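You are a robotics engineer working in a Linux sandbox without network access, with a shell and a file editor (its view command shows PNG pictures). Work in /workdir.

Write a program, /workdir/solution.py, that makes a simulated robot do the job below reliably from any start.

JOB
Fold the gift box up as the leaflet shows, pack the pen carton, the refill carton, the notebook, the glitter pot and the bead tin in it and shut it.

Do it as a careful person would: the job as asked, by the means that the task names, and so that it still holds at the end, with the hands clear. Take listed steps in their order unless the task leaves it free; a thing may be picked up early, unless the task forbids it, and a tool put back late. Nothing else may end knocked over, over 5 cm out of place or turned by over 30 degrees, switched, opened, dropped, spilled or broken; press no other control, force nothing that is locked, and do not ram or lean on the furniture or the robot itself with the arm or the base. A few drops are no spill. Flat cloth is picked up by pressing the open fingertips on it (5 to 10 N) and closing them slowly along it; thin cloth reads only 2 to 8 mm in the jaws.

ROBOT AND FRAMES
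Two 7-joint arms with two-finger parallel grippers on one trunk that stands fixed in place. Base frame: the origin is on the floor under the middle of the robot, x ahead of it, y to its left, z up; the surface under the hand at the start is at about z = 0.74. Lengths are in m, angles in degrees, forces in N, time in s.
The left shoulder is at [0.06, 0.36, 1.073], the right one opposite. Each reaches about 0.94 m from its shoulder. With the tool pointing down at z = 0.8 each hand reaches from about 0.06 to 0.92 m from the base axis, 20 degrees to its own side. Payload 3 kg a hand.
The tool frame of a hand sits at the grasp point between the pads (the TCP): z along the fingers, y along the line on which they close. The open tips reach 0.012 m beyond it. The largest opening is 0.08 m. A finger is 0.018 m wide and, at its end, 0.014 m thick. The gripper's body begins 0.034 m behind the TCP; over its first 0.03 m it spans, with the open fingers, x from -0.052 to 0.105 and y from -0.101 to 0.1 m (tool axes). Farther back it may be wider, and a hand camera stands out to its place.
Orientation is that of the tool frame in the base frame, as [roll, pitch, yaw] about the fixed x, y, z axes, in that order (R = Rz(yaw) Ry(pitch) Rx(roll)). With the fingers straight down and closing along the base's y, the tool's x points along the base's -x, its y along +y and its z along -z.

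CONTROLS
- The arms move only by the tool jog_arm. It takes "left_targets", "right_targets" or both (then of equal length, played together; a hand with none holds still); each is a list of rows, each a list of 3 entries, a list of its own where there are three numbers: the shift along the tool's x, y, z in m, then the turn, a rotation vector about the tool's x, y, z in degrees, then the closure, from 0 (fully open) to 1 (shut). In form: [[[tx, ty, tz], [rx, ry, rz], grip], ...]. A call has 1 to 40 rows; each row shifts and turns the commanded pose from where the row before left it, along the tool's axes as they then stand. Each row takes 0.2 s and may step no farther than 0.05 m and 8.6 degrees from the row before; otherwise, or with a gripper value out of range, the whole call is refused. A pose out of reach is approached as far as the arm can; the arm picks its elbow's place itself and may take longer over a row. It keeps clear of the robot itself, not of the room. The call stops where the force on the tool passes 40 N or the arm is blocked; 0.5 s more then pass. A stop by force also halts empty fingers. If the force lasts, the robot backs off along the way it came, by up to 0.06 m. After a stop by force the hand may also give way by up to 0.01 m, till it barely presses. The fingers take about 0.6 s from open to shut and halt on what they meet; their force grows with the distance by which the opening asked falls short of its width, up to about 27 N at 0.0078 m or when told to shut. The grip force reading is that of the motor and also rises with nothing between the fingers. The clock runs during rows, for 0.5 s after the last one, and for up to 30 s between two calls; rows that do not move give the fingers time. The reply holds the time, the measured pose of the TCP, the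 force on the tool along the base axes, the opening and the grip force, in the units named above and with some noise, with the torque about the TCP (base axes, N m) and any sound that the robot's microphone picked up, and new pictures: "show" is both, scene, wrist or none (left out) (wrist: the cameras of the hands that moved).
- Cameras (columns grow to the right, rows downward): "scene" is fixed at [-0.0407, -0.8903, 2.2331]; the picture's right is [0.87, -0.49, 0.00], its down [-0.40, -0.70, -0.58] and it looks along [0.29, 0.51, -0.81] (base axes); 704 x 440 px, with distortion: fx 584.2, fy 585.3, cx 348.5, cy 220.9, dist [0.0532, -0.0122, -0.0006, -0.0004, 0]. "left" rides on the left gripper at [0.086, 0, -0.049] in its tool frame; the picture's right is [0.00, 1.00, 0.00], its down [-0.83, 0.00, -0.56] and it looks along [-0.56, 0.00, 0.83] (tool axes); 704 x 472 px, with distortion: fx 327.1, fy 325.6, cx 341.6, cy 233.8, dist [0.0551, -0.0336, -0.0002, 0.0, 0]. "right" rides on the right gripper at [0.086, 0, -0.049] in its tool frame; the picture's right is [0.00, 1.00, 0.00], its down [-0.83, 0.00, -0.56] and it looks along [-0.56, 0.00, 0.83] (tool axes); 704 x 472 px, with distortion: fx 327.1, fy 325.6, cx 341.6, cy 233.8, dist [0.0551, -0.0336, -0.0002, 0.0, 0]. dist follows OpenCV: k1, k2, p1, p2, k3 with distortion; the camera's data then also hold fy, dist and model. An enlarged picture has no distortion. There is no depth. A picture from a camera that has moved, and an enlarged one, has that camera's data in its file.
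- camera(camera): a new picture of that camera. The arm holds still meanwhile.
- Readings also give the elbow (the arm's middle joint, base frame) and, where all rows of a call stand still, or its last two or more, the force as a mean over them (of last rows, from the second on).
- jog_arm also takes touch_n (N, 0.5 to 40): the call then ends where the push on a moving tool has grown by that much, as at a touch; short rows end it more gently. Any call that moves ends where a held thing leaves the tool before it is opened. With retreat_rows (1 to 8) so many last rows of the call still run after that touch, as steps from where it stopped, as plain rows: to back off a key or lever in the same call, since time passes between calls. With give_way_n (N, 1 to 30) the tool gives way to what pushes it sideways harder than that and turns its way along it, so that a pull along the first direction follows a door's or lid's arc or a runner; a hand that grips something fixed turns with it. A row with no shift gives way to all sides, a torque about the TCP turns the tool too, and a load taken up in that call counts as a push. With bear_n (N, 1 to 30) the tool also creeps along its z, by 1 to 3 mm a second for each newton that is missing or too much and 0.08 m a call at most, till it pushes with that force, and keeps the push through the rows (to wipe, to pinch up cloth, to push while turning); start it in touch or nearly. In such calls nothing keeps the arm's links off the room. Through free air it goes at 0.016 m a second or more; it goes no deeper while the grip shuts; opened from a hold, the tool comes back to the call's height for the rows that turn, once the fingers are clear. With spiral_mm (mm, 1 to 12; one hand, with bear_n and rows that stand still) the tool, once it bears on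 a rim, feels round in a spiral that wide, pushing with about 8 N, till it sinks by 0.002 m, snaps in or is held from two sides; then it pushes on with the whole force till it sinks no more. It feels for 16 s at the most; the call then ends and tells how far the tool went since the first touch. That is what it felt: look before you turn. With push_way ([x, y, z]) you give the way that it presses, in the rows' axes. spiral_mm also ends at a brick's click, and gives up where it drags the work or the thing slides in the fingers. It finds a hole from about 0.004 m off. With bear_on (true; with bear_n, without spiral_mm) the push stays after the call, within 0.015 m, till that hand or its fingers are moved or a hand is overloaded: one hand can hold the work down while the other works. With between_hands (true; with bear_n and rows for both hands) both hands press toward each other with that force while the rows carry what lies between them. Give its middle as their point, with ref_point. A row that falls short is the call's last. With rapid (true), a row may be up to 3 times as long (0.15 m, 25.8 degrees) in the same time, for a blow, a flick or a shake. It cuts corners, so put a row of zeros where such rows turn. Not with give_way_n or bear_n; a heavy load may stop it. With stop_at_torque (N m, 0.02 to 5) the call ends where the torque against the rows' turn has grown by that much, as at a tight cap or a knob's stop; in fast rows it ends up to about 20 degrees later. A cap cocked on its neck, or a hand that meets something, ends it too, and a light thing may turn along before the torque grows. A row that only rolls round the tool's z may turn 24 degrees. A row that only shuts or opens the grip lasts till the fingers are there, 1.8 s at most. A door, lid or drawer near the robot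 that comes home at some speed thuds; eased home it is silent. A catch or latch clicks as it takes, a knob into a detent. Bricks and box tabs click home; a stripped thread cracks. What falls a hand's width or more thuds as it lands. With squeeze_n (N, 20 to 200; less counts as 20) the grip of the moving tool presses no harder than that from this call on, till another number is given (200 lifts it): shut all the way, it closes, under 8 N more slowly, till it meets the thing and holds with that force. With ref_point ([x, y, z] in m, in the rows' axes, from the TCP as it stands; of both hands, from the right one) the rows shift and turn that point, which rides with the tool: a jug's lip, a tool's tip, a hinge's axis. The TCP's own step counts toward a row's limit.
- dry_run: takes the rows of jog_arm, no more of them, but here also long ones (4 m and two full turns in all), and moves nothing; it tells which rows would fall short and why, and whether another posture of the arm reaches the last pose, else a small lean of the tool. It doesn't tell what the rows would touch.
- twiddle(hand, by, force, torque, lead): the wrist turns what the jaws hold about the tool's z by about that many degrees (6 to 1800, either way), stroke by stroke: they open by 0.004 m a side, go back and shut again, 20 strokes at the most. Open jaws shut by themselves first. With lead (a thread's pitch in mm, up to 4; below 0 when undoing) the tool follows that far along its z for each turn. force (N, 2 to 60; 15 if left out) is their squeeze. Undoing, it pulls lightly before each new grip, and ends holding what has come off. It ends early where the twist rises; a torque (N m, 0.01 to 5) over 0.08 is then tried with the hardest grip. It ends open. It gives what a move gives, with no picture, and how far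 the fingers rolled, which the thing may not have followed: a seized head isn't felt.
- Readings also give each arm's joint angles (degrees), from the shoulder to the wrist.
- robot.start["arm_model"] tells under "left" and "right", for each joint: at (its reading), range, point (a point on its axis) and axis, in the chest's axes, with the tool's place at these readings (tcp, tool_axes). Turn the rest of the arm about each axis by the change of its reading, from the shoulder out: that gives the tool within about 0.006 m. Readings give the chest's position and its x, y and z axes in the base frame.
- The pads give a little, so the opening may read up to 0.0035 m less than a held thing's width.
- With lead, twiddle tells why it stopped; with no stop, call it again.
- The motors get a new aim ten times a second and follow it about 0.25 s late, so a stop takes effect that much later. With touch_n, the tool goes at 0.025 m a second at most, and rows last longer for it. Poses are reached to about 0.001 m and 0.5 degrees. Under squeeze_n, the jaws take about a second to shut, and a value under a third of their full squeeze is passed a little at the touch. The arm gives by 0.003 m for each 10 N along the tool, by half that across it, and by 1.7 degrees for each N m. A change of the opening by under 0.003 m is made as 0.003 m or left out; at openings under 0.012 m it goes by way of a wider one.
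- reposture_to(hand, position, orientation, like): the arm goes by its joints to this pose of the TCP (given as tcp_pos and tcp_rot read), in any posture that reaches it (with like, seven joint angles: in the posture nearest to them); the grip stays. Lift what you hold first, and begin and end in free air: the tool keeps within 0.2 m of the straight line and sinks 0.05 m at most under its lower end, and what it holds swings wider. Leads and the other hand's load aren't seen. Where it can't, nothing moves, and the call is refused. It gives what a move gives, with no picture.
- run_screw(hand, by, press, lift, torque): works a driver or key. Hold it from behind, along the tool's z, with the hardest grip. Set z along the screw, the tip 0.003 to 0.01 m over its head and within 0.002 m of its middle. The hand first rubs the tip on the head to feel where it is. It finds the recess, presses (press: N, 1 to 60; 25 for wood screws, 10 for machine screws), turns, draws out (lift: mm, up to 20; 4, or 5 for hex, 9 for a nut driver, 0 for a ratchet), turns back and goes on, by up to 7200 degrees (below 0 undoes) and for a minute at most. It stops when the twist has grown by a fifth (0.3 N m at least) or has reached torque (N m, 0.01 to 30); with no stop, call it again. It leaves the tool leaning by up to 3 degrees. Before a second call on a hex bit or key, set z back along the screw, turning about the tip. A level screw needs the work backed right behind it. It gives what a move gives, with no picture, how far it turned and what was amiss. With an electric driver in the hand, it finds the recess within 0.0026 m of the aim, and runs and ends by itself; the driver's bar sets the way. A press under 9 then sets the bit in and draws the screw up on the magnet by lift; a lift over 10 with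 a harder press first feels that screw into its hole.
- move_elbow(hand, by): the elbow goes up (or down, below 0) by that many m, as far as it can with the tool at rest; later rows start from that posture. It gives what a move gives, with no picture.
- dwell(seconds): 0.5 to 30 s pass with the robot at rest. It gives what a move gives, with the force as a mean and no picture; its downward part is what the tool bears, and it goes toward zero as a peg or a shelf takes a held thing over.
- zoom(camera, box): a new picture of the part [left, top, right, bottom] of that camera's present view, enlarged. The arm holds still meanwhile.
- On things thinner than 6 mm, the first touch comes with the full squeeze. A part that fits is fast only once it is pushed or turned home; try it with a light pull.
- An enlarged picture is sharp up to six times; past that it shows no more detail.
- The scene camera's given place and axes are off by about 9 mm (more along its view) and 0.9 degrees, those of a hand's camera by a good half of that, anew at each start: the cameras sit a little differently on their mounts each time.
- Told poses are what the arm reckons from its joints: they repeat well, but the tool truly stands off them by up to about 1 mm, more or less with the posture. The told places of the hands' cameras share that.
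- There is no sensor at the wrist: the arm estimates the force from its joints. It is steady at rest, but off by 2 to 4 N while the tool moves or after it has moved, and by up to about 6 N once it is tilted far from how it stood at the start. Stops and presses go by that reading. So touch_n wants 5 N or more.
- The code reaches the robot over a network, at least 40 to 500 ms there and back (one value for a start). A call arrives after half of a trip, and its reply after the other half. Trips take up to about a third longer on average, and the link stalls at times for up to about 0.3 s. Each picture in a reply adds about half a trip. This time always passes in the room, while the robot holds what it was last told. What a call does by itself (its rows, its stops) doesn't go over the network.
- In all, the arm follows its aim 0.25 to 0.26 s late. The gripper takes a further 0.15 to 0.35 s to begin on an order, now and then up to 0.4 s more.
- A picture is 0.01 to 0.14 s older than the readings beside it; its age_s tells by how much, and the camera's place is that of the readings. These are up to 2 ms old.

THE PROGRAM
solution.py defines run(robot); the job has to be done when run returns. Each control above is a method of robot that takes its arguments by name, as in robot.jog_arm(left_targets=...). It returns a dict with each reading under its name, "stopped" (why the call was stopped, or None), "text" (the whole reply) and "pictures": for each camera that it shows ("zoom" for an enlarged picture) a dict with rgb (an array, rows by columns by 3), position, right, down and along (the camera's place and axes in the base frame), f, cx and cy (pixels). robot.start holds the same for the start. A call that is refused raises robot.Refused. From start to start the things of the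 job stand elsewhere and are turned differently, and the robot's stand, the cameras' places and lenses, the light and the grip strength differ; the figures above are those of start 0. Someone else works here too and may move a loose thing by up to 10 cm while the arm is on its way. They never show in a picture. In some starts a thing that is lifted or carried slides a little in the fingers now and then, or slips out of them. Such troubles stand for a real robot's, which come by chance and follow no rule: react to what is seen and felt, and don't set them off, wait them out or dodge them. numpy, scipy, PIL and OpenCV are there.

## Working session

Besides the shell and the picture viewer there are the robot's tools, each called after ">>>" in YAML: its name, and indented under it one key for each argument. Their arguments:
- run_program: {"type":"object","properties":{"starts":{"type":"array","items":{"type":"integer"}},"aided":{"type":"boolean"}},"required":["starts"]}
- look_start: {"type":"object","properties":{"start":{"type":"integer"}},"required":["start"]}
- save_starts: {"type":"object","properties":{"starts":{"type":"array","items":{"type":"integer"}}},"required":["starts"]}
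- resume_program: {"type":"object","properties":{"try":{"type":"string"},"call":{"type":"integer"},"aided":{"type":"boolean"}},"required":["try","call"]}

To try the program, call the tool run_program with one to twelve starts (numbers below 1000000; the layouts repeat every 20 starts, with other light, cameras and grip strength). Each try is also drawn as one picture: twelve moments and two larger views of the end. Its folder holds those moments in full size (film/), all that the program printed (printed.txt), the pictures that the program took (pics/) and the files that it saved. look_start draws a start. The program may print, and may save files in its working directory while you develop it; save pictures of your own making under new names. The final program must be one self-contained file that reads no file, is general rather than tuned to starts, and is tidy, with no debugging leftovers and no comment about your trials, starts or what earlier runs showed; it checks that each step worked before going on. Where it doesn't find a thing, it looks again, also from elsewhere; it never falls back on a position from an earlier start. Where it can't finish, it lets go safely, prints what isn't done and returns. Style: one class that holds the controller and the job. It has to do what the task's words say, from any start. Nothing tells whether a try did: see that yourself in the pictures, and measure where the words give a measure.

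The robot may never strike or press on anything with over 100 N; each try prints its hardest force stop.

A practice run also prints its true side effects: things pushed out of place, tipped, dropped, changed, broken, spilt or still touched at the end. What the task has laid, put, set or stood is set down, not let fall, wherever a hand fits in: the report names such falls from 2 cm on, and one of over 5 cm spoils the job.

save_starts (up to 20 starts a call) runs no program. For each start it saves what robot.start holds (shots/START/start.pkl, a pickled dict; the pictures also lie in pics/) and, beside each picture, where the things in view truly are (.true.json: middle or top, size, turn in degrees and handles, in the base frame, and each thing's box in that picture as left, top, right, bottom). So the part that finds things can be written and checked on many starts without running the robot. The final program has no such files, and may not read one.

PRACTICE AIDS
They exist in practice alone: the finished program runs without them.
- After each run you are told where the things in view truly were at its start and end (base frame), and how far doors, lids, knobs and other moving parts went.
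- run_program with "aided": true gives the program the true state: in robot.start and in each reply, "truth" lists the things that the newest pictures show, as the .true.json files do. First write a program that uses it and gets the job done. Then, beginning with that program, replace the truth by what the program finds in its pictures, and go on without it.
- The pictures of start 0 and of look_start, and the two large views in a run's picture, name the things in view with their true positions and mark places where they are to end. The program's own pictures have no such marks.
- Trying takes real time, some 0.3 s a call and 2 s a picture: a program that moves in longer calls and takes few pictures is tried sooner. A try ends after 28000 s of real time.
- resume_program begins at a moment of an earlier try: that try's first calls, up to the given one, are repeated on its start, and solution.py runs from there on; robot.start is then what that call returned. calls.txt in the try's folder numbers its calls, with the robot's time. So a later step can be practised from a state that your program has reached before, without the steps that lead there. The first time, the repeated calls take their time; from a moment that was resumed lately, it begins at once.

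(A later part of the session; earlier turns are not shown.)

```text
truly, at the start (base frame, m): gift box middle [0.584, -0.045, 0.741], turned 148.0 degrees; pen carton middle [0.555, 0.315, 0.768], turned 116.0 degrees; gift box inside top [0.583, -0.047, 0.743], turned 148.0 degrees; refill carton middle [0.61, 0.333, 0.766], turned 119.0 degrees; notebook middle [0.71, 0.343, 0.766], turned 122.0 degrees; glitter pot middle [0.644, 0.413, 0.767], turned 118.0 degrees; bead tin middle [0.71, 0.449, 0.767], turned 118.0 degrees; gift box right side middle [0.485, 0.015, 0.741], turned to 0.0 degrees (shut 90.0, open 0.0); gift box front wall middle [0.647, 0.058, 0.741], turned to -0.0 degrees (shut 90.0, open 0.0); gift box left side middle [0.682, -0.106, 0.741], turned to -0.0 degrees (shut 90.0, open 0.0); gift box back wall middle [0.52, -0.148, 0.741], turned to -0.0 degrees (shut 90.0, open 0.0); gift box wall top middle [0.661, 0.081, 0.741], turned to -0.0 degrees (shut 90.0, open 0.0); gift box right front ear middle [0.549, 0.12, 0.741], turned to -0.0 degrees (shut 90.0, open 0.0); gift box right back ear middle [0.422, -0.087, 0.741], turned to 0.0 degrees (shut 90.0, open 0.0); gift box inner wall middle [0.675, 0.104, 0.741], turned to 0.0 degrees (shut 90.0, open 0.0); gift box left front ear middle [0.746, -0.001, 0.741], turned to -0.0 degrees (shut 90.0, open 0.0)
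truly, at the end (base frame, m): gift box middle [0.581, -0.017, 0.741], turned 179.0 degrees; gift box wall top middle [0.583, 0.076, 0.79], turned to 83.8 degrees (shut 90.0, open 0.0); gift box front wall middle [0.583, 0.08, 0.766], turned to 89.4 degrees (shut 90.0, open 0.0); gift box inner wall middle [0.583, 0.072, 0.767], turned to 95.3 degrees (shut 90.0, open 0.0); gift box lid flap middle [0.583, 0.068, 0.77], turned to 87.1 degrees (shut 90.0, open 0.0); gift box lid middle [0.581, -0.024, 0.79], turned to 92.5 degrees (shut 90.0, open 0.0); order board middle [0.648, 0.364, 0.749], turned 118.0 degrees; gift box left lid wing middle [0.668, -0.023, 0.771], turned to 89.2 degrees (shut 90.0, open 0.0); gift box right lid wing middle [0.494, -0.019, 0.771], turned to 89.5 degrees (shut 90.0, open 0.0); gift box left side middle [0.673, -0.019, 0.766], turned to 89.2 degrees (shut 90.0, open 0.0); gift box right side middle [0.49, -0.015, 0.766], turned to 89.4 degrees (shut 90.0, open 0.0); gift box back wall middle [0.579, -0.115, 0.766], turned to 87.3 degrees (shut 90.0, open 0.0); gift box leaflet middle [0.964, -0.014, 0.873], turned -89.0 degrees
truly, parts that move: gift box right side turns from 90 (shut) to 0 (open) degrees: 0 at the start, 0 to 144.8 on the way, 89.4 at the end; gift box front wall turns from 90 (shut) to 0 (open) degrees: -0 at the start, -0 to 89.7 on the way, 89.4 at the end; gift box left side turns from 90 (shut) to 0 (open) degrees: -0 at the start, -0 to 144.5 on the way, 89.2 at the end; gift box back wall turns from 90 (shut) to 0 (open) degrees: -0 at the start, -0.2 to 90.5 on the way, 87.3 at the end; gift box wall top turns from 90 (shut) to 0 (open) degrees: -0 at the start, -0 to 84.4 on the way, 83.8 at the end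; gift box right front ear turns from 90 (shut) to 0 (open) degrees: -0 at the start, -24 to 153.5 on the way, 89.6 at the end; gift box right back ear turns from 90 (shut) to 0 (open) degrees: 0 at the start, -23.9 to 152.2 on the way, 89.4 at the end; gift box inner wall turns from 90 (shut) to 0 (open) degrees: 0 at the start, 0 to 107.4 on the way, 95.3 at the end
The box is folded, packed and shut.

start 122: the program ran to its end; ended at 1133 s after 503 calls; force stops 0; side effects: gift box lid is still touched; picture: runs/105_start122/film.png
truly, at the start (base frame, m): gift box middle [0.554, -0.027, 0.741], turned 166.0 degrees; pen carton middle [0.619, 0.377, 0.768], turned -62.0 degrees; gift box inside top [0.554, -0.029, 0.743], turned 166.0 degrees; refill carton middle [0.564, 0.357, 0.766], turned -59.0 degrees; notebook middle [0.465, 0.344, 0.766], turned -56.0 degrees; glitter pot middle [0.533, 0.276, 0.767], turned -60.0 degrees; bead tin middle [0.468, 0.238, 0.767], turned -60.0 degrees; gift box right side middle [0.442, 0.001, 0.741], turned to 0.0 degrees (shut 90.0, open 0.0); gift box right back ear middle [0.413, -0.115, 0.741], turned to 0.0 degrees (shut 90.0, open 0.0); gift box back wall middle [0.525, -0.144, 0.741], turned to -0.0 degrees (shut 90.0, open 0.0); order board middle [0.528, 0.325, 0.749], turned -60.0 degrees; gift box right front ear middle [0.473, 0.12, 0.741], turned to -0.0 degrees (shut 90.0, open 0.0); gift box front wall middle [0.584, 0.09, 0.741], turned to -0.0 degrees (shut 90.0, open 0.0); gift box left side middle [0.667, -0.055, 0.741], turned to 0.0 degrees (shut 90.0, open 0.0); gift box left back ear middle [0.637, -0.172, 0.741], turned to 0.0 degrees (shut 90.0, open 0.0); gift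 box right lid wing middle [0.393, -0.233, 0.741], turned to 0.0 degrees (shut 90.0, open 0.0)
truly, at the end (base frame, m): gift box middle [0.515, -0.003, 0.741], turned 175.0 degrees; pen carton middle [0.45, 0.002, 0.753], turned -95.0 degrees; refill carton middle [0.581, -0.016, 0.751], turned -95.0 degrees; notebook middle [0.511, -0.045, 0.751], turned -95.0 degrees; glitter pot middle [0.495, 0.033, 0.752], turned -60.0 degrees; bead tin middle [0.545, 0.03, 0.752], turned -60.0 degrees; gift box wall top middle [0.523, 0.091, 0.79], turned to 82.1 degrees (shut 90.0, open 0.0); gift box lid middle [0.512, -0.043, 0.86], turned to 41.5 degrees (shut 90.0, open 0.0); gift box back wall middle [0.507, -0.1, 0.766], turned to 87.8 degrees (shut 90.0, open 0.0); gift box front wall middle [0.523, 0.094, 0.766], turned to 89.5 degrees (shut 90.0, open 0.0); gift box inner wall middle [0.522, 0.087, 0.767], turned to 97.0 degrees (shut 90.0, open 0.0); gift box right back ear middle [0.443, -0.091, 0.766], turned to 89.5 degrees (shut 90.0, open 0.0); gift box left back ear middle [0.573, -0.101, 0.766], turned to 90.0 degrees (shut 90.0, open 0.0); gift box lid flap middle [0.518, 0.033, 0.925], turned to 67.4 degrees (shut 90.0, open 0.0); gift box right lid wing middle [0.427, -0.019, 0.851], turned to 90.5 degrees (shut 90.0, open 0.0); gift box left lid wing middle [0.6, -0.033, 0.851], turned to 89.5 degrees (shut 90.0, open 0.0)
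truly, parts that move: gift box right side turns from 90 (shut) to 0 (open) degrees: 0 at the start, 0 to 144.6 on the way, 88.8 at the end; gift box right back ear turns from 90 (shut) to 0 (open) degrees: 0 at the start, -23.5 to 153.5 on the way, 89.5 at the end; gift box back wall turns from 90 (shut) to 0 (open) degrees: -0 at the start, -0.2 to 90.5 on the way, 87.8 at the end; gift box right front ear turns from 90 (shut) to 0 (open) degrees: -0 at the start, -23.5 to 152.3 on the way, 89.6 at the end; gift box front wall turns from 90 (shut) to 0 (open) degrees: -0 at the start, -0 to 89.8 on the way, 89.5 at the end; gift box left side turns from 90 (shut) to 0 (open) degrees: 0 at the start, 0 to 145.4 on the way, 88.8 at the end; gift box left back ear turns from 90 (shut) to 0 (open) degrees: 0 at the start, -25.5 to 154.7 on the way, 90 at the end; gift box right lid wing turns from 90 (shut) to 0 (open) degrees: 0 at the start, 0 to 154.3 on the way, 90.5 at the end
Could not fold the far wing: the far wing does not stand up.
Could not shut the lid: stopped in row 8 (left hand): the arm was blocked (forearm on something outside); the commanded pose is now the measured one.
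Could not shut the lid: stopped in row 7 (left hand): the arm was blocked (forearm on something outside); the commanded pose is now the measured one.
Could not shut the lid: stopped in row 6 (left hand): the arm was blocked (forearm on something outside); the commanded pose is now the measured one.
Could not shut the lid: stopped in row 2 (left hand): the arm was blocked; the commanded pose is now the measured one.
Not done: shut the lid.

start 123: the program ran to its end; ended at 871 s after 507 calls; force stops 0; side effects: none; picture: runs/105_start123/film.png
truly, at the start (base frame, m): gift box middle [0.533, -0.17, 0.741], turned 174.0 degrees; pen carton middle [0.501, 0.206, 0.768], turned 99.0 degrees; gift box inside top [0.533, -0.171, 0.743], turned 174.0 degrees; refill carton middle [0.559, 0.207, 0.766], turned 102.0 degrees; notebook middle [0.657, 0.188, 0.766], turned 105.0 degrees; glitter pot middle [0.615, 0.274, 0.767], turned 101.0 degrees; bead tin middle [0.689, 0.289, 0.767], turned 101.0 degrees; gift box leaflet middle [0.845, -0.172, 0.873], turned -92.0 degrees; gift box left side middle [0.648, -0.181, 0.741], turned to 0.0 degrees (shut 90.0, open 0.0); gift box left front ear middle [0.66, -0.059, 0.741], turned to -0.0 degrees (shut 90.0, open 0.0); gift box left back ear middle [0.636, -0.301, 0.741], turned to 0.0 degrees (shut 90.0, open 0.0); order board middle [0.604, 0.226, 0.749], turned 101.0 degrees; gift box front wall middle [0.545, -0.049, 0.741], turned to -0.0 degrees (shut 90.0, open 0.0); gift box wall top middle [0.547, -0.022, 0.741], turned to -0.0 degrees (shut 90.0, open 0.0); gift box back wall middle [0.521, -0.29, 0.741], turned to -0.0 degrees (shut 90.0, open 0.0); gift box inner wall middle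 [0.55, 0.005, 0.741], turned to 0.0 degrees (shut 90.0, open 0.0)
truly, at the end (base frame, m): gift box middle [0.528, -0.09, 0.741], turned 176.0 degrees; gift box wall top middle [0.534, 0.004, 0.79], turned to 87.7 degrees (shut 90.0, open 0.0); gift box front wall middle [0.534, 0.007, 0.766], turned to 89.4 degrees (shut 90.0, open 0.0); gift box inner wall middle [0.533, 0.0, 0.766], turned to 91.4 degrees (shut 90.0, open 0.0); gift box lid flap middle [0.533, -0.004, 0.77], turned to 87.0 degrees (shut 90.0, open 0.0); order board middle [0.604, 0.226, 0.749], turned 101.0 degrees; gift box lid middle [0.527, -0.097, 0.79], turned to 92.6 degrees (shut 90.0, open 0.0); gift box right lid wing middle [0.44, -0.088, 0.771], turned to 88.1 degrees (shut 90.0, open 0.0); gift box left side middle [0.619, -0.095, 0.766], turned to 89.2 degrees (shut 90.0, open 0.0); gift box right side middle [0.436, -0.084, 0.766], turned to 89.4 degrees (shut 90.0, open 0.0); gift box back wall middle [0.522, -0.187, 0.766], turned to 87.3 degrees (shut 90.0, open 0.0); gift box leaflet middle [0.845, -0.172, 0.873], turned -92.0 degrees
truly, parts that move: gift box left side turns from 90 (shut) to 0 (open) degrees: 0 at the start, 0 to 146 on the way, 89.2 at the end; gift box left front ear turns from 90 (shut) to 0 (open) degrees: -0 at the start, -27.2 to 153.4 on the way, 89.6 at the end; gift box left back ear turns from 90 (shut) to 0 (open) degrees: 0 at the start, -27.1 to 154.5 on the way, 89.4 at the end; gift box front wall turns from 90 (shut) to 0 (open) degrees: -0 at the start, -0 to 89.7 on the way, 89.4 at the end; gift box wall top turns from 90 (shut) to 0 (open) degrees: -0 at the start, -0 to 88.7 on the way, 87.7 at the end; gift box back wall turns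 from 90 (shut) to 0 (open) degrees: -0 at the start, -0.3 to 90.5 on the way, 87.3 at the end; gift box inner wall turns from 90 (shut) to 0 (open) degrees: 0 at the start, 0 to 106.8 on the way, 91.4 at the end; gift box right side turns from 90 (shut) to 0 (open) degrees: 0 at the start, 0 to 145.5 on the way, 89.4 at the end
The box is folded, packed and shut.

start 125: the program ran to its end; ended at 879 s after 438 calls; force stops 0; side effects: none; picture: runs/105_start125/film.png
truly, at the start (base frame, m): gift box middle [0.57, -0.15, 0.741], turned 166.0 degrees; pen carton middle [0.478, 0.252, 0.768], turned 127.0 degrees; gift box inside top [0.569, -0.152, 0.743], turned 166.0 degrees; refill carton middle [0.528, 0.281, 0.766], turned 130.0 degrees; notebook middle [0.624, 0.311, 0.766], turned 134.0 degrees; glitter pot middle [0.546, 0.367, 0.767], turned 130.0 degrees; bead tin middle [0.604, 0.415, 0.767], turned 130.0 degrees; gift box left side middle [0.682, -0.178, 0.741], turned to 0.0 degrees (shut 90.0, open 0.0); gift box leaflet middle [0.844, -0.092, 0.873], turned -81.0 degrees; gift box front wall middle [0.599, -0.033, 0.741], turned to -0.0 degrees (shut 90.0, open 0.0); gift box left front ear middle [0.711, -0.059, 0.741], turned to -0.0 degrees (shut 90.0, open 0.0); gift box wall top middle [0.605, -0.006, 0.741], turned to -0.0 degrees (shut 90.0, open 0.0); gift box back wall middle [0.541, -0.267, 0.741], turned to -0.0 degrees (shut 90.0, open 0.0); order board middle [0.559, 0.319, 0.749], turned 130.0 degrees; gift box left back ear middle [0.653, -0.295, 0.741], turned to 0.0 degrees (shut 90.0, open 0.0); gift box right side middle [0.457, -0.122, 0.741], turned to 0.0 degrees (shut 90.0, open 0.0)
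truly, at the end (base frame, m): gift box middle [0.516, -0.085, 0.741], turned 174.0 degrees; gift box wall top middle [0.525, 0.008, 0.79], turned to 87.7 degrees (shut 90.0, open 0.0); gift box front wall middle [0.525, 0.011, 0.766], turned to 89.4 degrees (shut 90.0, open 0.0); gift box inner wall middle [0.525, 0.004, 0.766], turned to 91.5 degrees (shut 90.0, open 0.0); gift box lid flap middle [0.524, 0.0, 0.77], turned to 87.0 degrees (shut 90.0, open 0.0); gift box lid middle [0.515, -0.092, 0.79], turned to 92.6 degrees (shut 90.0, open 0.0); gift box right lid wing middle [0.429, -0.08, 0.771], turned to 92.0 degrees (shut 90.0, open 0.0); gift box left lid wing middle [0.602, -0.098, 0.771], turned to 88.5 degrees (shut 90.0, open 0.0); gift box right side middle [0.424, -0.076, 0.766], turned to 89.2 degrees (shut 90.0, open 0.0); gift box left side middle [0.607, -0.094, 0.766], turned to 89.3 degrees (shut 90.0, open 0.0); order board middle [0.559, 0.319, 0.749], turned 130.0 degrees; gift box back wall middle [0.506, -0.182, 0.766], turned to 87.4 degrees (shut 90.0, open 0.0); gift box leaflet middle [0.844, -0.092, 0.873], turned -81.0 degrees
truly, parts that move: gift box left side turns from 90 (shut) to 0 (open) degrees: 0 at the start, 0 to 145.2 on the way, 89.3 at the end; gift box front wall turns from 90 (shut) to 0 (open) degrees: -0 at the start, -0 to 89.7 on the way, 89.4 at the end; gift box left front ear turns from 90 (shut) to 0 (open) degrees: -0 at the start, -25.1 to 154.3 on the way, 89.6 at the end; gift box wall top turns from 90 (shut) to 0 (open) degrees: -0 at the start, -0 to 89.5 on the way, 87.7 at the end; gift box back wall turns from 90 (shut) to 0 (open) degrees: -0 at the start, -0.2 to 90.5 on the way, 87.4 at the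 end; gift box left back ear turns from 90 (shut) to 0 (open) degrees: 0 at the start, -25.1 to 155.8 on the way, 89.4 at the end; gift box right side turns from 90 (shut) to 0 (open) degrees: 0 at the start, 0 to 144.3 on the way, 89.2 at the end; gift box right back ear turns from 90 (shut) to 0 (open) degrees: 0 at the start, -22.7 to 152.1 on the way, 89.4 at the end
The box is folded, packed and shut.

start 127: the program ran to its end; ended at 792 s after 446 calls; force stops 0; side effects: none; picture: runs/105_start127/film.png
truly, at the start (base frame, m): gift box middle [0.591, -0.209, 0.741], turned 172.0 degrees; pen carton middle [0.46, 0.188, 0.768], turned 138.0 degrees; gift box inside top [0.59, -0.211, 0.743], turned 172.0 degrees; refill carton middle [0.504, 0.225, 0.766], turned 141.0 degrees; notebook middle [0.593, 0.272, 0.766], turned 144.0 degrees; glitter pot middle [0.505, 0.312, 0.767], turned 140.0 degrees; bead tin middle [0.553, 0.37, 0.767], turned 140.0 degrees; gift box leaflet middle [0.841, -0.127, 0.873], turned -96.0 degrees; gift box left side middle [0.705, -0.225, 0.741], turned to 0.0 degrees (shut 90.0, open 0.0); gift box left front ear middle [0.722, -0.104, 0.741], turned to -0.0 degrees (shut 90.0, open 0.0); gift box front wall middle [0.608, -0.089, 0.741], turned to -0.0 degrees (shut 90.0, open 0.0); order board middle [0.527, 0.268, 0.749], turned 140.0 degrees; gift box wall top middle [0.611, -0.062, 0.741], turned to -0.0 degrees (shut 90.0, open 0.0); gift box inner wall middle [0.615, -0.036, 0.741], turned to 0.0 degrees (shut 90.0, open 0.0); gift box left back ear middle [0.688, -0.344, 0.741], turned to 0.0 degrees (shut 90.0, open 0.0); gift box back wall middle [0.574, -0.329, 0.741], turned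 to -0.0 degrees (shut 90.0, open 0.0)
truly, at the end (base frame, m): gift box middle [0.503, -0.113, 0.741], turned 174.0 degrees; gift box wall top middle [0.512, -0.02, 0.79], turned to 86.0 degrees (shut 90.0, open 0.0); gift box front wall middle [0.512, -0.017, 0.766], turned to 89.4 degrees (shut 90.0, open 0.0); gift box inner wall middle [0.511, -0.024, 0.766], turned to 93.1 degrees (shut 90.0, open 0.0); gift box lid flap middle [0.511, -0.028, 0.77], turned to 87.0 degrees (shut 90.0, open 0.0); gift box lid middle [0.502, -0.12, 0.79], turned to 92.5 degrees (shut 90.0, open 0.0); order board middle [0.527, 0.268, 0.749], turned 140.0 degrees; gift box right lid wing middle [0.415, -0.109, 0.771], turned to 87.9 degrees (shut 90.0, open 0.0); gift box left lid wing middle [0.589, -0.126, 0.771], turned to 89.8 degrees (shut 90.0, open 0.0); gift box right side middle [0.412, -0.104, 0.766], turned to 90.2 degrees (shut 90.0, open 0.0); gift box left side middle [0.594, -0.122, 0.766], turned to 89.2 degrees (shut 90.0, open 0.0); gift box back wall middle [0.493, -0.211, 0.766], turned to 87.3 degrees (shut 90.0, open 0.0); gift box leaflet middle [0.841, -0.127, 0.873], turned -96.0 degrees
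truly, parts that move: gift box left side turns from 90 (shut) to 0 (open) degrees: 0 at the start, 0 to 145.8 on the way, 89.2 at the end; gift box left front ear turns from 90 (shut) to 0 (open) degrees: -0 at the start, -26.7 to 153.2 on the way, 89.6 at the end; gift box front wall turns from 90 (shut) to 0 (open) degrees: -0 at the start, -0 to 90 on the way, 89.4 at the end; gift box wall top turns from 90 (shut) to 0 (open) degrees: -0 at the start, -0 to 87 on the way, 86 at the end; gift box inner wall turns from 90 (shut) to 0 (open) degrees: 0 at the start, 0 to 111.3 on the way, 93.1 at the end; gift box left back ear turns from 90 (shut) to 0 (open) degrees: 0 at the start, -26.6 to 153.6 on the way, 89.4 at the end; gift box back wall turns from 90 (shut) to 0 (open) degrees: -0 at the start, -0.2 to 90.5 on the way, 87.3 at the end; gift box right side turns from 90 (shut) to 0 (open) degrees: 0 at the start, 0 to 144.3 on the way, 90.2 at the end
Could not pack the pen carton: the pen carton does not go in.
Could not pack the pen carton: the pen carton does not go in.
Could not pack the pen carton: the pen carton does not go in.
The box is folded, packed and shut.

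start 128: the program ran to its end; ended at 788 s after 423 calls; force stops 0; side effects: none; picture: runs/105_start128/film.png
truly, at the start (base frame, m): gift box middle [0.529, -0.111, 0.741], turned 164.0 degrees; pen carton middle [0.477, 0.421, 0.768], turned -24.0 degrees; gift box inside top [0.529, -0.113, 0.743], turned 164.0 degrees; refill carton middle [0.446, 0.372, 0.766], turned -22.0 degrees; notebook middle [0.376, 0.3, 0.766], turned -18.0 degrees; glitter pot middle [0.472, 0.288, 0.767], turned -22.0 degrees; bead tin middle [0.443, 0.219, 0.767], turned -22.0 degrees; gift box right side middle [0.418, -0.078, 0.741], turned to 0.0 degrees (shut 90.0, open 0.0); gift box right front ear middle [0.453, 0.039, 0.741], turned to -0.0 degrees (shut 90.0, open 0.0); order board middle [0.437, 0.324, 0.749], turned -22.0 degrees; gift box front wall middle [0.563, 0.005, 0.741], turned to -0.0 degrees (shut 90.0, open 0.0); gift box right back ear middle [0.384, -0.194, 0.741], turned to 0.0 degrees (shut 90.0, open 0.0); gift box wall top middle [0.571, 0.031, 0.741], turned to -0.0 degrees (shut 90.0, open 0.0); gift box inner wall middle [0.579, 0.057, 0.741], turned to 0.0 degrees (shut 90.0, open 0.0); gift box back wall middle [0.495, -0.227, 0.741], turned to -0.0 degrees (shut 90.0, open 0.0); gift box left side middle [0.64, -0.144, 0.741], turned to 0.0 degrees (shut 90.0, open 0.0)
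truly, at the end (base frame, m): gift box middle [0.486, -0.074, 0.741], turned 179.0 degrees; gift box wall top middle [0.487, 0.02, 0.79], turned to 86.4 degrees (shut 90.0, open 0.0); gift box front wall middle [0.487, 0.023, 0.766], turned to 89.4 degrees (shut 90.0, open 0.0); gift box inner wall middle [0.487, 0.016, 0.766], turned to 92.8 degrees (shut 90.0, open 0.0); gift box lid flap middle [0.487, 0.011, 0.77], turned to 87.0 degrees (shut 90.0, open 0.0); gift box lid middle [0.486, -0.081, 0.79], turned to 92.6 degrees (shut 90.0, open 0.0); gift box left lid wing middle [0.573, -0.079, 0.771], turned to 90.9 degrees (shut 90.0, open 0.0); gift box right lid wing middle [0.398, -0.077, 0.771], turned to 88.2 degrees (shut 90.0, open 0.0); gift box left side middle [0.578, -0.075, 0.766], turned to 89.2 degrees (shut 90.0, open 0.0); gift box right side middle [0.394, -0.073, 0.766], turned to 89.2 degrees (shut 90.0, open 0.0); order board middle [0.437, 0.324, 0.749], turned -22.0 degrees; gift box back wall middle [0.485, -0.172, 0.766], turned to 87.3 degrees (shut 90.0, open 0.0); gift box leaflet middle [0.829, -0.057, 0.873], turned -102.0 degrees
truly, parts that move: gift box right side turns from 90 (shut) to 0 (open) degrees: 0 at the start, 0 to 145.2 on the way, 89.2 at the end; gift box right front ear turns from 90 (shut) to 0 (open) degrees: -0 at the start, -25.1 to 153.5 on the way, 89.6 at the end; gift box front wall turns from 90 (shut) to 0 (open) degrees: -0 at the start, -0 to 89.9 on the way, 89.4 at the end; gift box right back ear turns from 90 (shut) to 0 (open) degrees: 0 at the start, -25 to 152.9 on the way, 89.4 at the end; gift box wall top turns from 90 (shut) to 0 (open) degrees: -0 at the start, -0 to 87.5 on the way, 86.4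 at the end; gift box inner wall turns from 90 (shut) to 0 (open) degrees: 0 at the start, 0 to 109.6 on the way, 92.8 at the end; gift box back wall turns from 90 (shut) to 0 (open) degrees: -0 at the start, -0.2 to 90.5 on the way, 87.3 at the end; gift box left side turns from 90 (shut) to 0 (open) degrees: 0 at the start, 0 to 146.6 on the way, 89.2 at the end
The box is folded, packed and shut.

start 129: the program ran to its end; ended at 464 s after 224 calls; force stops 1, the hardest at 44 N; side effects: none; picture: runs/105_start129/film.png
truly, at the start (base frame, m): gift box middle [0.523, -0.038, 0.741], turned -159.0 degrees; pen carton middle [0.573, 0.33, 0.768], turned -94.0 degrees; gift box inside top [0.524, -0.039, 0.743], turned -159.0 degrees; refill carton middle [0.517, 0.342, 0.766], turned -91.0 degrees; notebook middle [0.425, 0.383, 0.766], turned -88.0 degrees; glitter pot middle [0.447, 0.29, 0.767], turned -92.0 degrees; bead tin middle [0.372, 0.292, 0.767], turned -92.0 degrees; gift box front wall middle [0.479, 0.075, 0.741], turned to -0.0 degrees (shut 90.0, open 0.0); gift box wall top middle [0.469, 0.1, 0.741], turned to -0.0 degrees (shut 90.0, open 0.0); gift box inner wall middle [0.46, 0.125, 0.741], turned to 0.0 degrees (shut 90.0, open 0.0); gift box right front ear middle [0.371, 0.034, 0.741], turned to -0.0 degrees (shut 90.0, open 0.0); gift box left front ear middle [0.586, 0.118, 0.741], turned to -0.0 degrees (shut 90.0, open 0.0); order board middle [0.468, 0.334, 0.749], turned -92.0 degrees; gift box right side middle [0.416, -0.08, 0.741], turned to 0.0 degrees (shut 90.0, open 0.0); gift box left side middle [0.631, 0.004, 0.741], turned to 0.0 degrees (shut 90.0, open 0.0); gift box back wall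 middle [0.567, -0.15, 0.741], turned to -0.0 degrees (shut 90.0, open 0.0)
truly, at the end (base frame, m): gift box middle [0.516, -0.078, 0.741], turned 177.0 degrees; pen carton middle [0.573, 0.33, 0.768], turned -94.0 degrees; gift box inside top [0.516, -0.08, 0.743], turned 177.0 degrees; refill carton middle [0.517, 0.342, 0.766], turned -91.0 degrees; glitter pot middle [0.447, 0.29, 0.767], turned -92.0 degrees; bead tin middle [0.372, 0.292, 0.767], turned -92.0 degrees; gift box back wall middle [0.51, -0.199, 0.741], turned to -0.0 degrees (shut 90.0, open 0.0); gift box left back ear middle [0.578, -0.177, 0.768], turned to 84.4 degrees (shut 90.0, open 0.0); gift box right back ear middle [0.445, -0.17, 0.767], turned to 86.0 degrees (shut 90.0, open 0.0); gift box inner wall middle [0.523, 0.062, 0.793], turned to 6.1 degrees (shut 90.0, open 0.0); gift box lid middle [0.504, -0.314, 0.741], turned to 0.0 degrees (shut 90.0, open 0.0); gift box wall top middle [0.523, 0.062, 0.766], turned to 57.6 degrees (shut 90.0, open 0.0); gift box left lid wing middle [0.609, -0.323, 0.742], turned to 0.0 degrees (shut 90.0, open 0.0); gift box right lid wing middle [0.398, -0.312, 0.742], turned to 0.0 degrees (shut 90.0, open 0.0); gift box front wall middle [0.522, 0.04, 0.752], turned to 26.0 degrees (shut 90.0, open 0.0); gift box right front ear middle [0.457, 0.021, 0.768], turned to 84.3 degrees (shut 90.0, open 0.0)
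truly, parts that move: gift box front wall turns from 90 (shut) to 0 (open) degrees: -0 at the start, -0 to 84.9 on the way, 26 at the end; gift box wall top turns from 90 (shut) to 0 (open) degrees: -0 at the start, -0 to 97 on the way, 57.6 at the end; gift box inner wall turns from 90 (shut) to 0 (open) degrees: 0 at the start, 0 to 16 on the way, 6.1 at the end; gift box right front ear turns from 90 (shut) to 0 (open) degrees: -0 at the start, -27.9 to 151.6 on the way, 84.3 at the end; gift box left front ear turns from 90 (shut) to 0 (open) degrees: -0 at the start, -26.1 to 153.8 on the way, 85.2 at the end; gift box right side turns from 90 (shut) to 0 (open) degrees: 0 at the start, 0 to 146.5 on the way, 84.7 at the end; gift box left side turns from 90 (shut) to 0 (open) degrees: 0 at the start, 0 to 145.6 on the way, 88 at the end; gift box back wall turns from 90 (shut) to 0 (open) degrees: -0 at the start, -0.1 to 0.3 on the way, -0 at the end
Could not fold the front wall: stopped in row 9 (left hand): the force on the tool changed by as much as was asked; the commanded pose now lies on the row's line, as far along as the tool got.
Could not fold the front wall: stopped in row 9 (left hand): the force on the tool changed by as much as was asked; the commanded pose now lies on the row's line, as far along as the tool got.
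Could not fold the front wall: stopped in row 4 (left hand): the force on the tool changed by as much as was asked; the commanded pose now lies on the row's line, as far along as the tool got.
Could not fold the front wall: stopped in row 20 (left hand): the force on the tool passed its limit at 44 N (the readings are from after the stop); the commanded pose is now the measured one.
Not done: fold the front wall, fold the far wing, fold the near wing, fold the flap, raise the lid, pack the pen carton, pack the refill carton, pack the notebook, pack the glitter pot, pack the bead tin, check the order, shut the lid.

start 136: the program ran to its end; ended at 736 s after 414 calls; force stops 0; side effects: none; picture: runs/105_start136/film.png
truly, at the start (base frame, m): gift box middle [0.465, -0.149, 0.741], turned 173.0 degrees; pen carton middle [0.641, 0.237, 0.768], turned -90.0 degrees; gift box inside top [0.465, -0.15, 0.743], turned 173.0 degrees; refill carton middle [0.583, 0.245, 0.766], turned -87.0 degrees; notebook middle [0.489, 0.279, 0.766], turned -84.0 degrees; glitter pot middle [0.518, 0.187, 0.767], turned -88.0 degrees; bead tin middle [0.443, 0.184, 0.767], turned -88.0 degrees; gift box left side middle [0.58, -0.163, 0.741], turned to 0.0 degrees (shut 90.0, open 0.0); gift box front wall middle [0.48, -0.029, 0.741], turned to -0.0 degrees (shut 90.0, open 0.0); gift box left front ear middle [0.595, -0.042, 0.741], turned to -0.0 degrees (shut 90.0, open 0.0); gift box wall top middle [0.484, -0.002, 0.741], turned to -0.0 degrees (shut 90.0, open 0.0); gift box inner wall middle [0.487, 0.025, 0.741], turned to 0.0 degrees (shut 90.0, open 0.0); gift box back wall middle [0.45, -0.269, 0.741], turned to -0.0 degrees (shut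 90.0, open 0.0); gift box right side middle [0.351, -0.134, 0.741], turned to 0.0 degrees (shut 90.0, open 0.0); gift box left back ear middle [0.565, -0.282, 0.741], turned to 0.0 degrees (shut 90.0, open 0.0); gift box right front ear middle [0.366, -0.013, 0.741], turned to -0.0 degrees (shut 90.0, open 0.0)
truly, at the end (base frame, m): gift box middle [0.471, -0.138, 0.741], turned 178.0 degrees; gift box wall top middle [0.475, -0.044, 0.79], turned to 88.8 degrees (shut 90.0, open 0.0); gift box front wall middle [0.475, -0.041, 0.766], turned to 89.4 degrees (shut 90.0, open 0.0); gift box inner wall middle [0.475, -0.048, 0.766], turned to 90.3 degrees (shut 90.0, open 0.0); gift box lid flap middle [0.475, -0.052, 0.77], turned to 86.9 degrees (shut 90.0, open 0.0); gift box lid middle [0.471, -0.145, 0.789], turned to 92.6 degrees (shut 90.0, open 0.0); order board middle [0.536, 0.233, 0.749], turned -88.0 degrees; gift box right lid wing middle [0.384, -0.138, 0.771], turned to 89.4 degrees (shut 90.0, open 0.0); gift box left side middle [0.563, -0.141, 0.766], turned to 89.2 degrees (shut 90.0, open 0.0); gift box right side middle [0.38, -0.134, 0.766], turned to 89.2 degrees (shut 90.0, open 0.0); gift box back wall middle [0.467, -0.235, 0.766], turned to 87.4 degrees (shut 90.0, open 0.0); gift box leaflet middle [0.826, -0.202, 0.873], turned -76.0 degrees
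truly, parts that move: gift box left side turns from 90 (shut) to 0 (open) degrees: 0 at the start, 0 to 145.3 on the way, 89.2 at the end; gift box front wall turns from 90 (shut) to 0 (open) degrees: -0 at the start, -0 to 89.7 on the way, 89.4 at the end; gift box left front ear turns from 90 (shut) to 0 (open) degrees: -0 at the start, -25.2 to 153.4 on the way, 89.6 at the end; gift box wall top turns from 90 (shut) to 0 (open) degrees: -0 at the start, -0 to 89.7 on the way, 88.8 at the end; gift box inner wall turns from 90 (shut) to 0 (open) degrees: 0 at the start, 0 to 107 on the way, 90.3 at the end; gift box back wall turns from 90 (shut) to 0 (open) degrees: -0 at the start, -0.2 to 90.5 on the way, 87.4 at the end; gift box right side turns from 90 (shut) to 0 (open) degrees: 0 at the start, 0 to 146.5 on the way, 89.2 at the end; gift box left back ear turns from 90 (shut) to 0 (open) degrees: 0 at the start, -25.1 to 154 on the way, 89.4 at the end
The box is folded, packed and shut.

start 137: the program ran to its end; ended at 771 s after 425 calls; force stops 0; side effects: none; picture: runs/105_start137/film.png
truly, at the start (base frame, m): gift box middle [0.554, -0.162, 0.741], turned -163.0 degrees; pen carton middle [0.458, 0.183, 0.768], turned 160.0 degrees; gift box inside top [0.554, -0.163, 0.743], turned -163.0 degrees; refill carton middle [0.485, 0.234, 0.766], turned 163.0 degrees; notebook middle [0.55, 0.31, 0.766], turned 166.0 degrees; glitter pot middle [0.454, 0.315, 0.767], turned 162.0 degrees; bead tin middle [0.477, 0.387, 0.767], turned 162.0 degrees; gift box front wall middle [0.519, -0.046, 0.741], turned to -0.0 degrees (shut 90.0, open 0.0); gift box wall top middle [0.511, -0.02, 0.741], turned to -0.0 degrees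 (shut 90.0, open 0.0); gift box inner wall middle [0.503, 0.006, 0.741], turned to 0.0 degrees (shut 90.0, open 0.0); gift box left front ear middle [0.629, -0.011, 0.741], turned to -0.0 degrees (shut 90.0, open 0.0); gift box left side middle [0.664, -0.128, 0.741], turned to 0.0 degrees (shut 90.0, open 0.0); gift box right front ear middle [0.408, -0.078, 0.741], turned to -0.0 degrees (shut 90.0, open 0.0); gift box right side middle [0.443, -0.195, 0.741], turned to 0.0 degrees (shut 90.0, open 0.0); gift box back wall middle [0.588, -0.277, 0.741], turned to -0.0 degrees (shut 90.0, open 0.0); gift box left back ear middle [0.699, -0.244, 0.741], turned to 0.0 degrees (shut 90.0, open 0.0)
truly, at the end (base frame, m): gift box middle [0.472, -0.121, 0.741], turned 177.0 degrees; gift box wall top middle [0.477, -0.027, 0.79], turned to 86.8 degrees (shut 90.0, open 0.0); gift box front wall middle [0.477, -0.024, 0.766], turned to 89.4 degrees (shut 90.0, open 0.0); gift box inner wall middle [0.477, -0.031, 0.766], turned to 92.3 degrees (shut 90.0, open 0.0); gift box lid flap middle [0.477, -0.036, 0.77], turned to 87.0 degrees (shut 90.0, open 0.0); gift box lid middle [0.471, -0.128, 0.79], turned to 92.6 degrees (shut 90.0, open 0.0); gift box left lid wing middle [0.559, -0.129, 0.771], turned to 88.1 degrees (shut 90.0, open 0.0); gift box left side middle [0.564, -0.126, 0.766], turned to 89.2 degrees (shut 90.0, open 0.0); gift box right lid wing middle [0.384, -0.12, 0.771], turned to 88.9 degrees (shut 90.0, open 0.0); gift box right side middle [0.38, -0.116, 0.766], turned to 89.2 degrees (shut 90.0, open 0.0); order board middle [0.491, 0.282, 0.749], turned 162.0 degrees; gift box back wall middle [0.466, -0.218, 0.766], turned to 87.3 degrees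 (shut 90.0, open 0.0); gift box right back ear middle [0.402, -0.21, 0.766], turned to 89.4 degrees (shut 90.0, open 0.0); gift box leaflet middle [0.862, -0.061, 0.873], turned -83.0 degrees
truly, parts that move: gift box front wall turns from 90 (shut) to 0 (open) degrees: -0 at the start, -0 to 89.6 on the way, 89.4 at the end; gift box wall top turns from 90 (shut) to 0 (open) degrees: -0 at the start, -0 to 88.1 on the way, 86.8 at the end; gift box inner wall turns from 90 (shut) to 0 (open) degrees: 0 at the start, 0 to 106.8 on the way, 92.3 at the end; gift box left front ear turns from 90 (shut) to 0 (open) degrees: -0 at the start, -25.8 to 154.1 on the way, 89.6 at the end; gift box left side turns from 90 (shut) to 0 (open) degrees: 0 at the start, 0 to 145.5 on the way, 89.2 at the end; gift box right front ear turns from 90 (shut) to 0 (open) degrees: -0 at the start, -26.1 to 153.1 on the way, 89.6 at the end; gift box right side turns from 90 (shut) to 0 (open) degrees: 0 at the start, 0 to 145.6 on the way, 89.2 at the end; gift box back wall turns from 90 (shut) to 0 (open) degrees: -0 at the start, -0.2 to 90.5 on the way, 87.3 at the end
The box is folded, packed and shut.
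```

```bash
cd /workdir; awk '{print $1,$2,$4}' runs/105_start129/calls.txt | sed -n '128,200p' | tr '\n' ';'; ls runs/105_start129/pics/*.png | xargs -n1 basename | tail -48 | tr '\n' ' '; cat runs/105_start129/pics/$(ls runs/105_start129/pics | grep json | tail -1)
```

```text
128 279.5 jog_arm;129 282.2 jog_arm;130 284.6 jog_arm;131 287.3 jog_arm;132 289.5 jog_arm;133 289.9 camera;134 290.5 camera;135 292.8 jog_arm;136 294.5 jog_arm;137 294.8 camera;138 295.4 camera;139 296.9 jog_arm;140 299.1 jog_arm;141 300.2 jog_arm;142 304.6 jog_arm;143 305.0 camera;144 305.5 camera;145 306.8 jog_arm;146 308.4 jog_arm;147 310.2 jog_arm;148 313.0 jog_arm;149 314.9 jog_arm;150 319.3 jog_arm;151 323.0 jog_arm;152 323.3 camera;153 323.9 camera;154 327.1 jog_arm;155 330.4 jog_arm;156 335.2 dwell;157 337.4 jog_arm;158 339.4 jog_arm;159 339.7 camera;160 340.2 camera;161 343.4 jog_arm;162 345.2 jog_arm;163 349.7 jog_arm;164 352.4 jog_arm;165 354.9 jog_arm;166 358.7 jog_arm;167 361.2 jog_arm;168 361.5 camera;169 362.0 camera;170 362.6 camera;171 363.1 camera;172 368.6 jog_arm;173 368.9 camera;174 369.4 camera;175 374.2 jog_arm;176 374.6 camera;177 375.1 camera;178 376.5 jog_arm;179 378.8 jog_arm;180 379.8 jog_arm;181 381.9 jog_arm;182 383.8 jog_arm;183 386.8 jog_arm;184 389.4 jog_arm;185 391.9 jog_arm;186 395.7 jog_arm;187 398.1 jog_arm;188 398.4 camera;189 398.9 camera;190 399.5 camera;191 400.0 camera;192 405.6 jog_arm;193 405.9 camera;194 406.4 camera;195 411.1 jog_arm;196 411.4 camera;197 411.9 camera;198 413.4 jog_arm;199 415.6 jog_arm;200 416.7 jog_arm;090_left.png 091_right.png 100_left.png 101_right.png 105_left.png 106_right.png 116_left.png 117_right.png 122_left.png 123_right.png 138_left.png 139_right.png 144_left.png 145_right.png 162_left.png 163_right.png 167_left.png 168_right.png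 173_left.png 174_right.png 183_left.png 184_right.png 191_left.png 192_right.png 201_left.png 202_right.png 203_left.png 204_right.png 207_left.png 208_right.png 210_left.png 211_right.png 223_left.png 224_right.png 225_left.png 226_right.png 228_left.png 229_right.png 232_left.png 233_right.png 245_left.png 246_right.png 247_left.png 248_right.png 250_left.png 251_right.png 253_left.png 254_right.png {"position": [0.5091, -0.2301, 0.8247], "right": [-0.9987, 0.0514, 0.0012], "down": [0.0433, 0.8265, 0.5613], "along": [0.0279, 0.5606, -0.8276], "f": 327.1, "cx": 341.6, "cy": 233.8, "fy": 325.6, "dist": [0.0551, -0.0336, -0.0002, 0.0, 0], "model": "radial", "age_s": 0.099}
```

```bash
cd /workdir; ls; wc -l src/*; ls tries 2>/dev/null | tail -15
```

```text
dev
pics
runs
shots
solution.py
src
start0
tmp
  198 src/a_head.py
  216 src/b_move.py
  235 src/c_see.py
   73 src/d_find.py
  411 src/e_job.py
  180 src/f_pack.py
  135 src/g_shut.py
 1448 total
```

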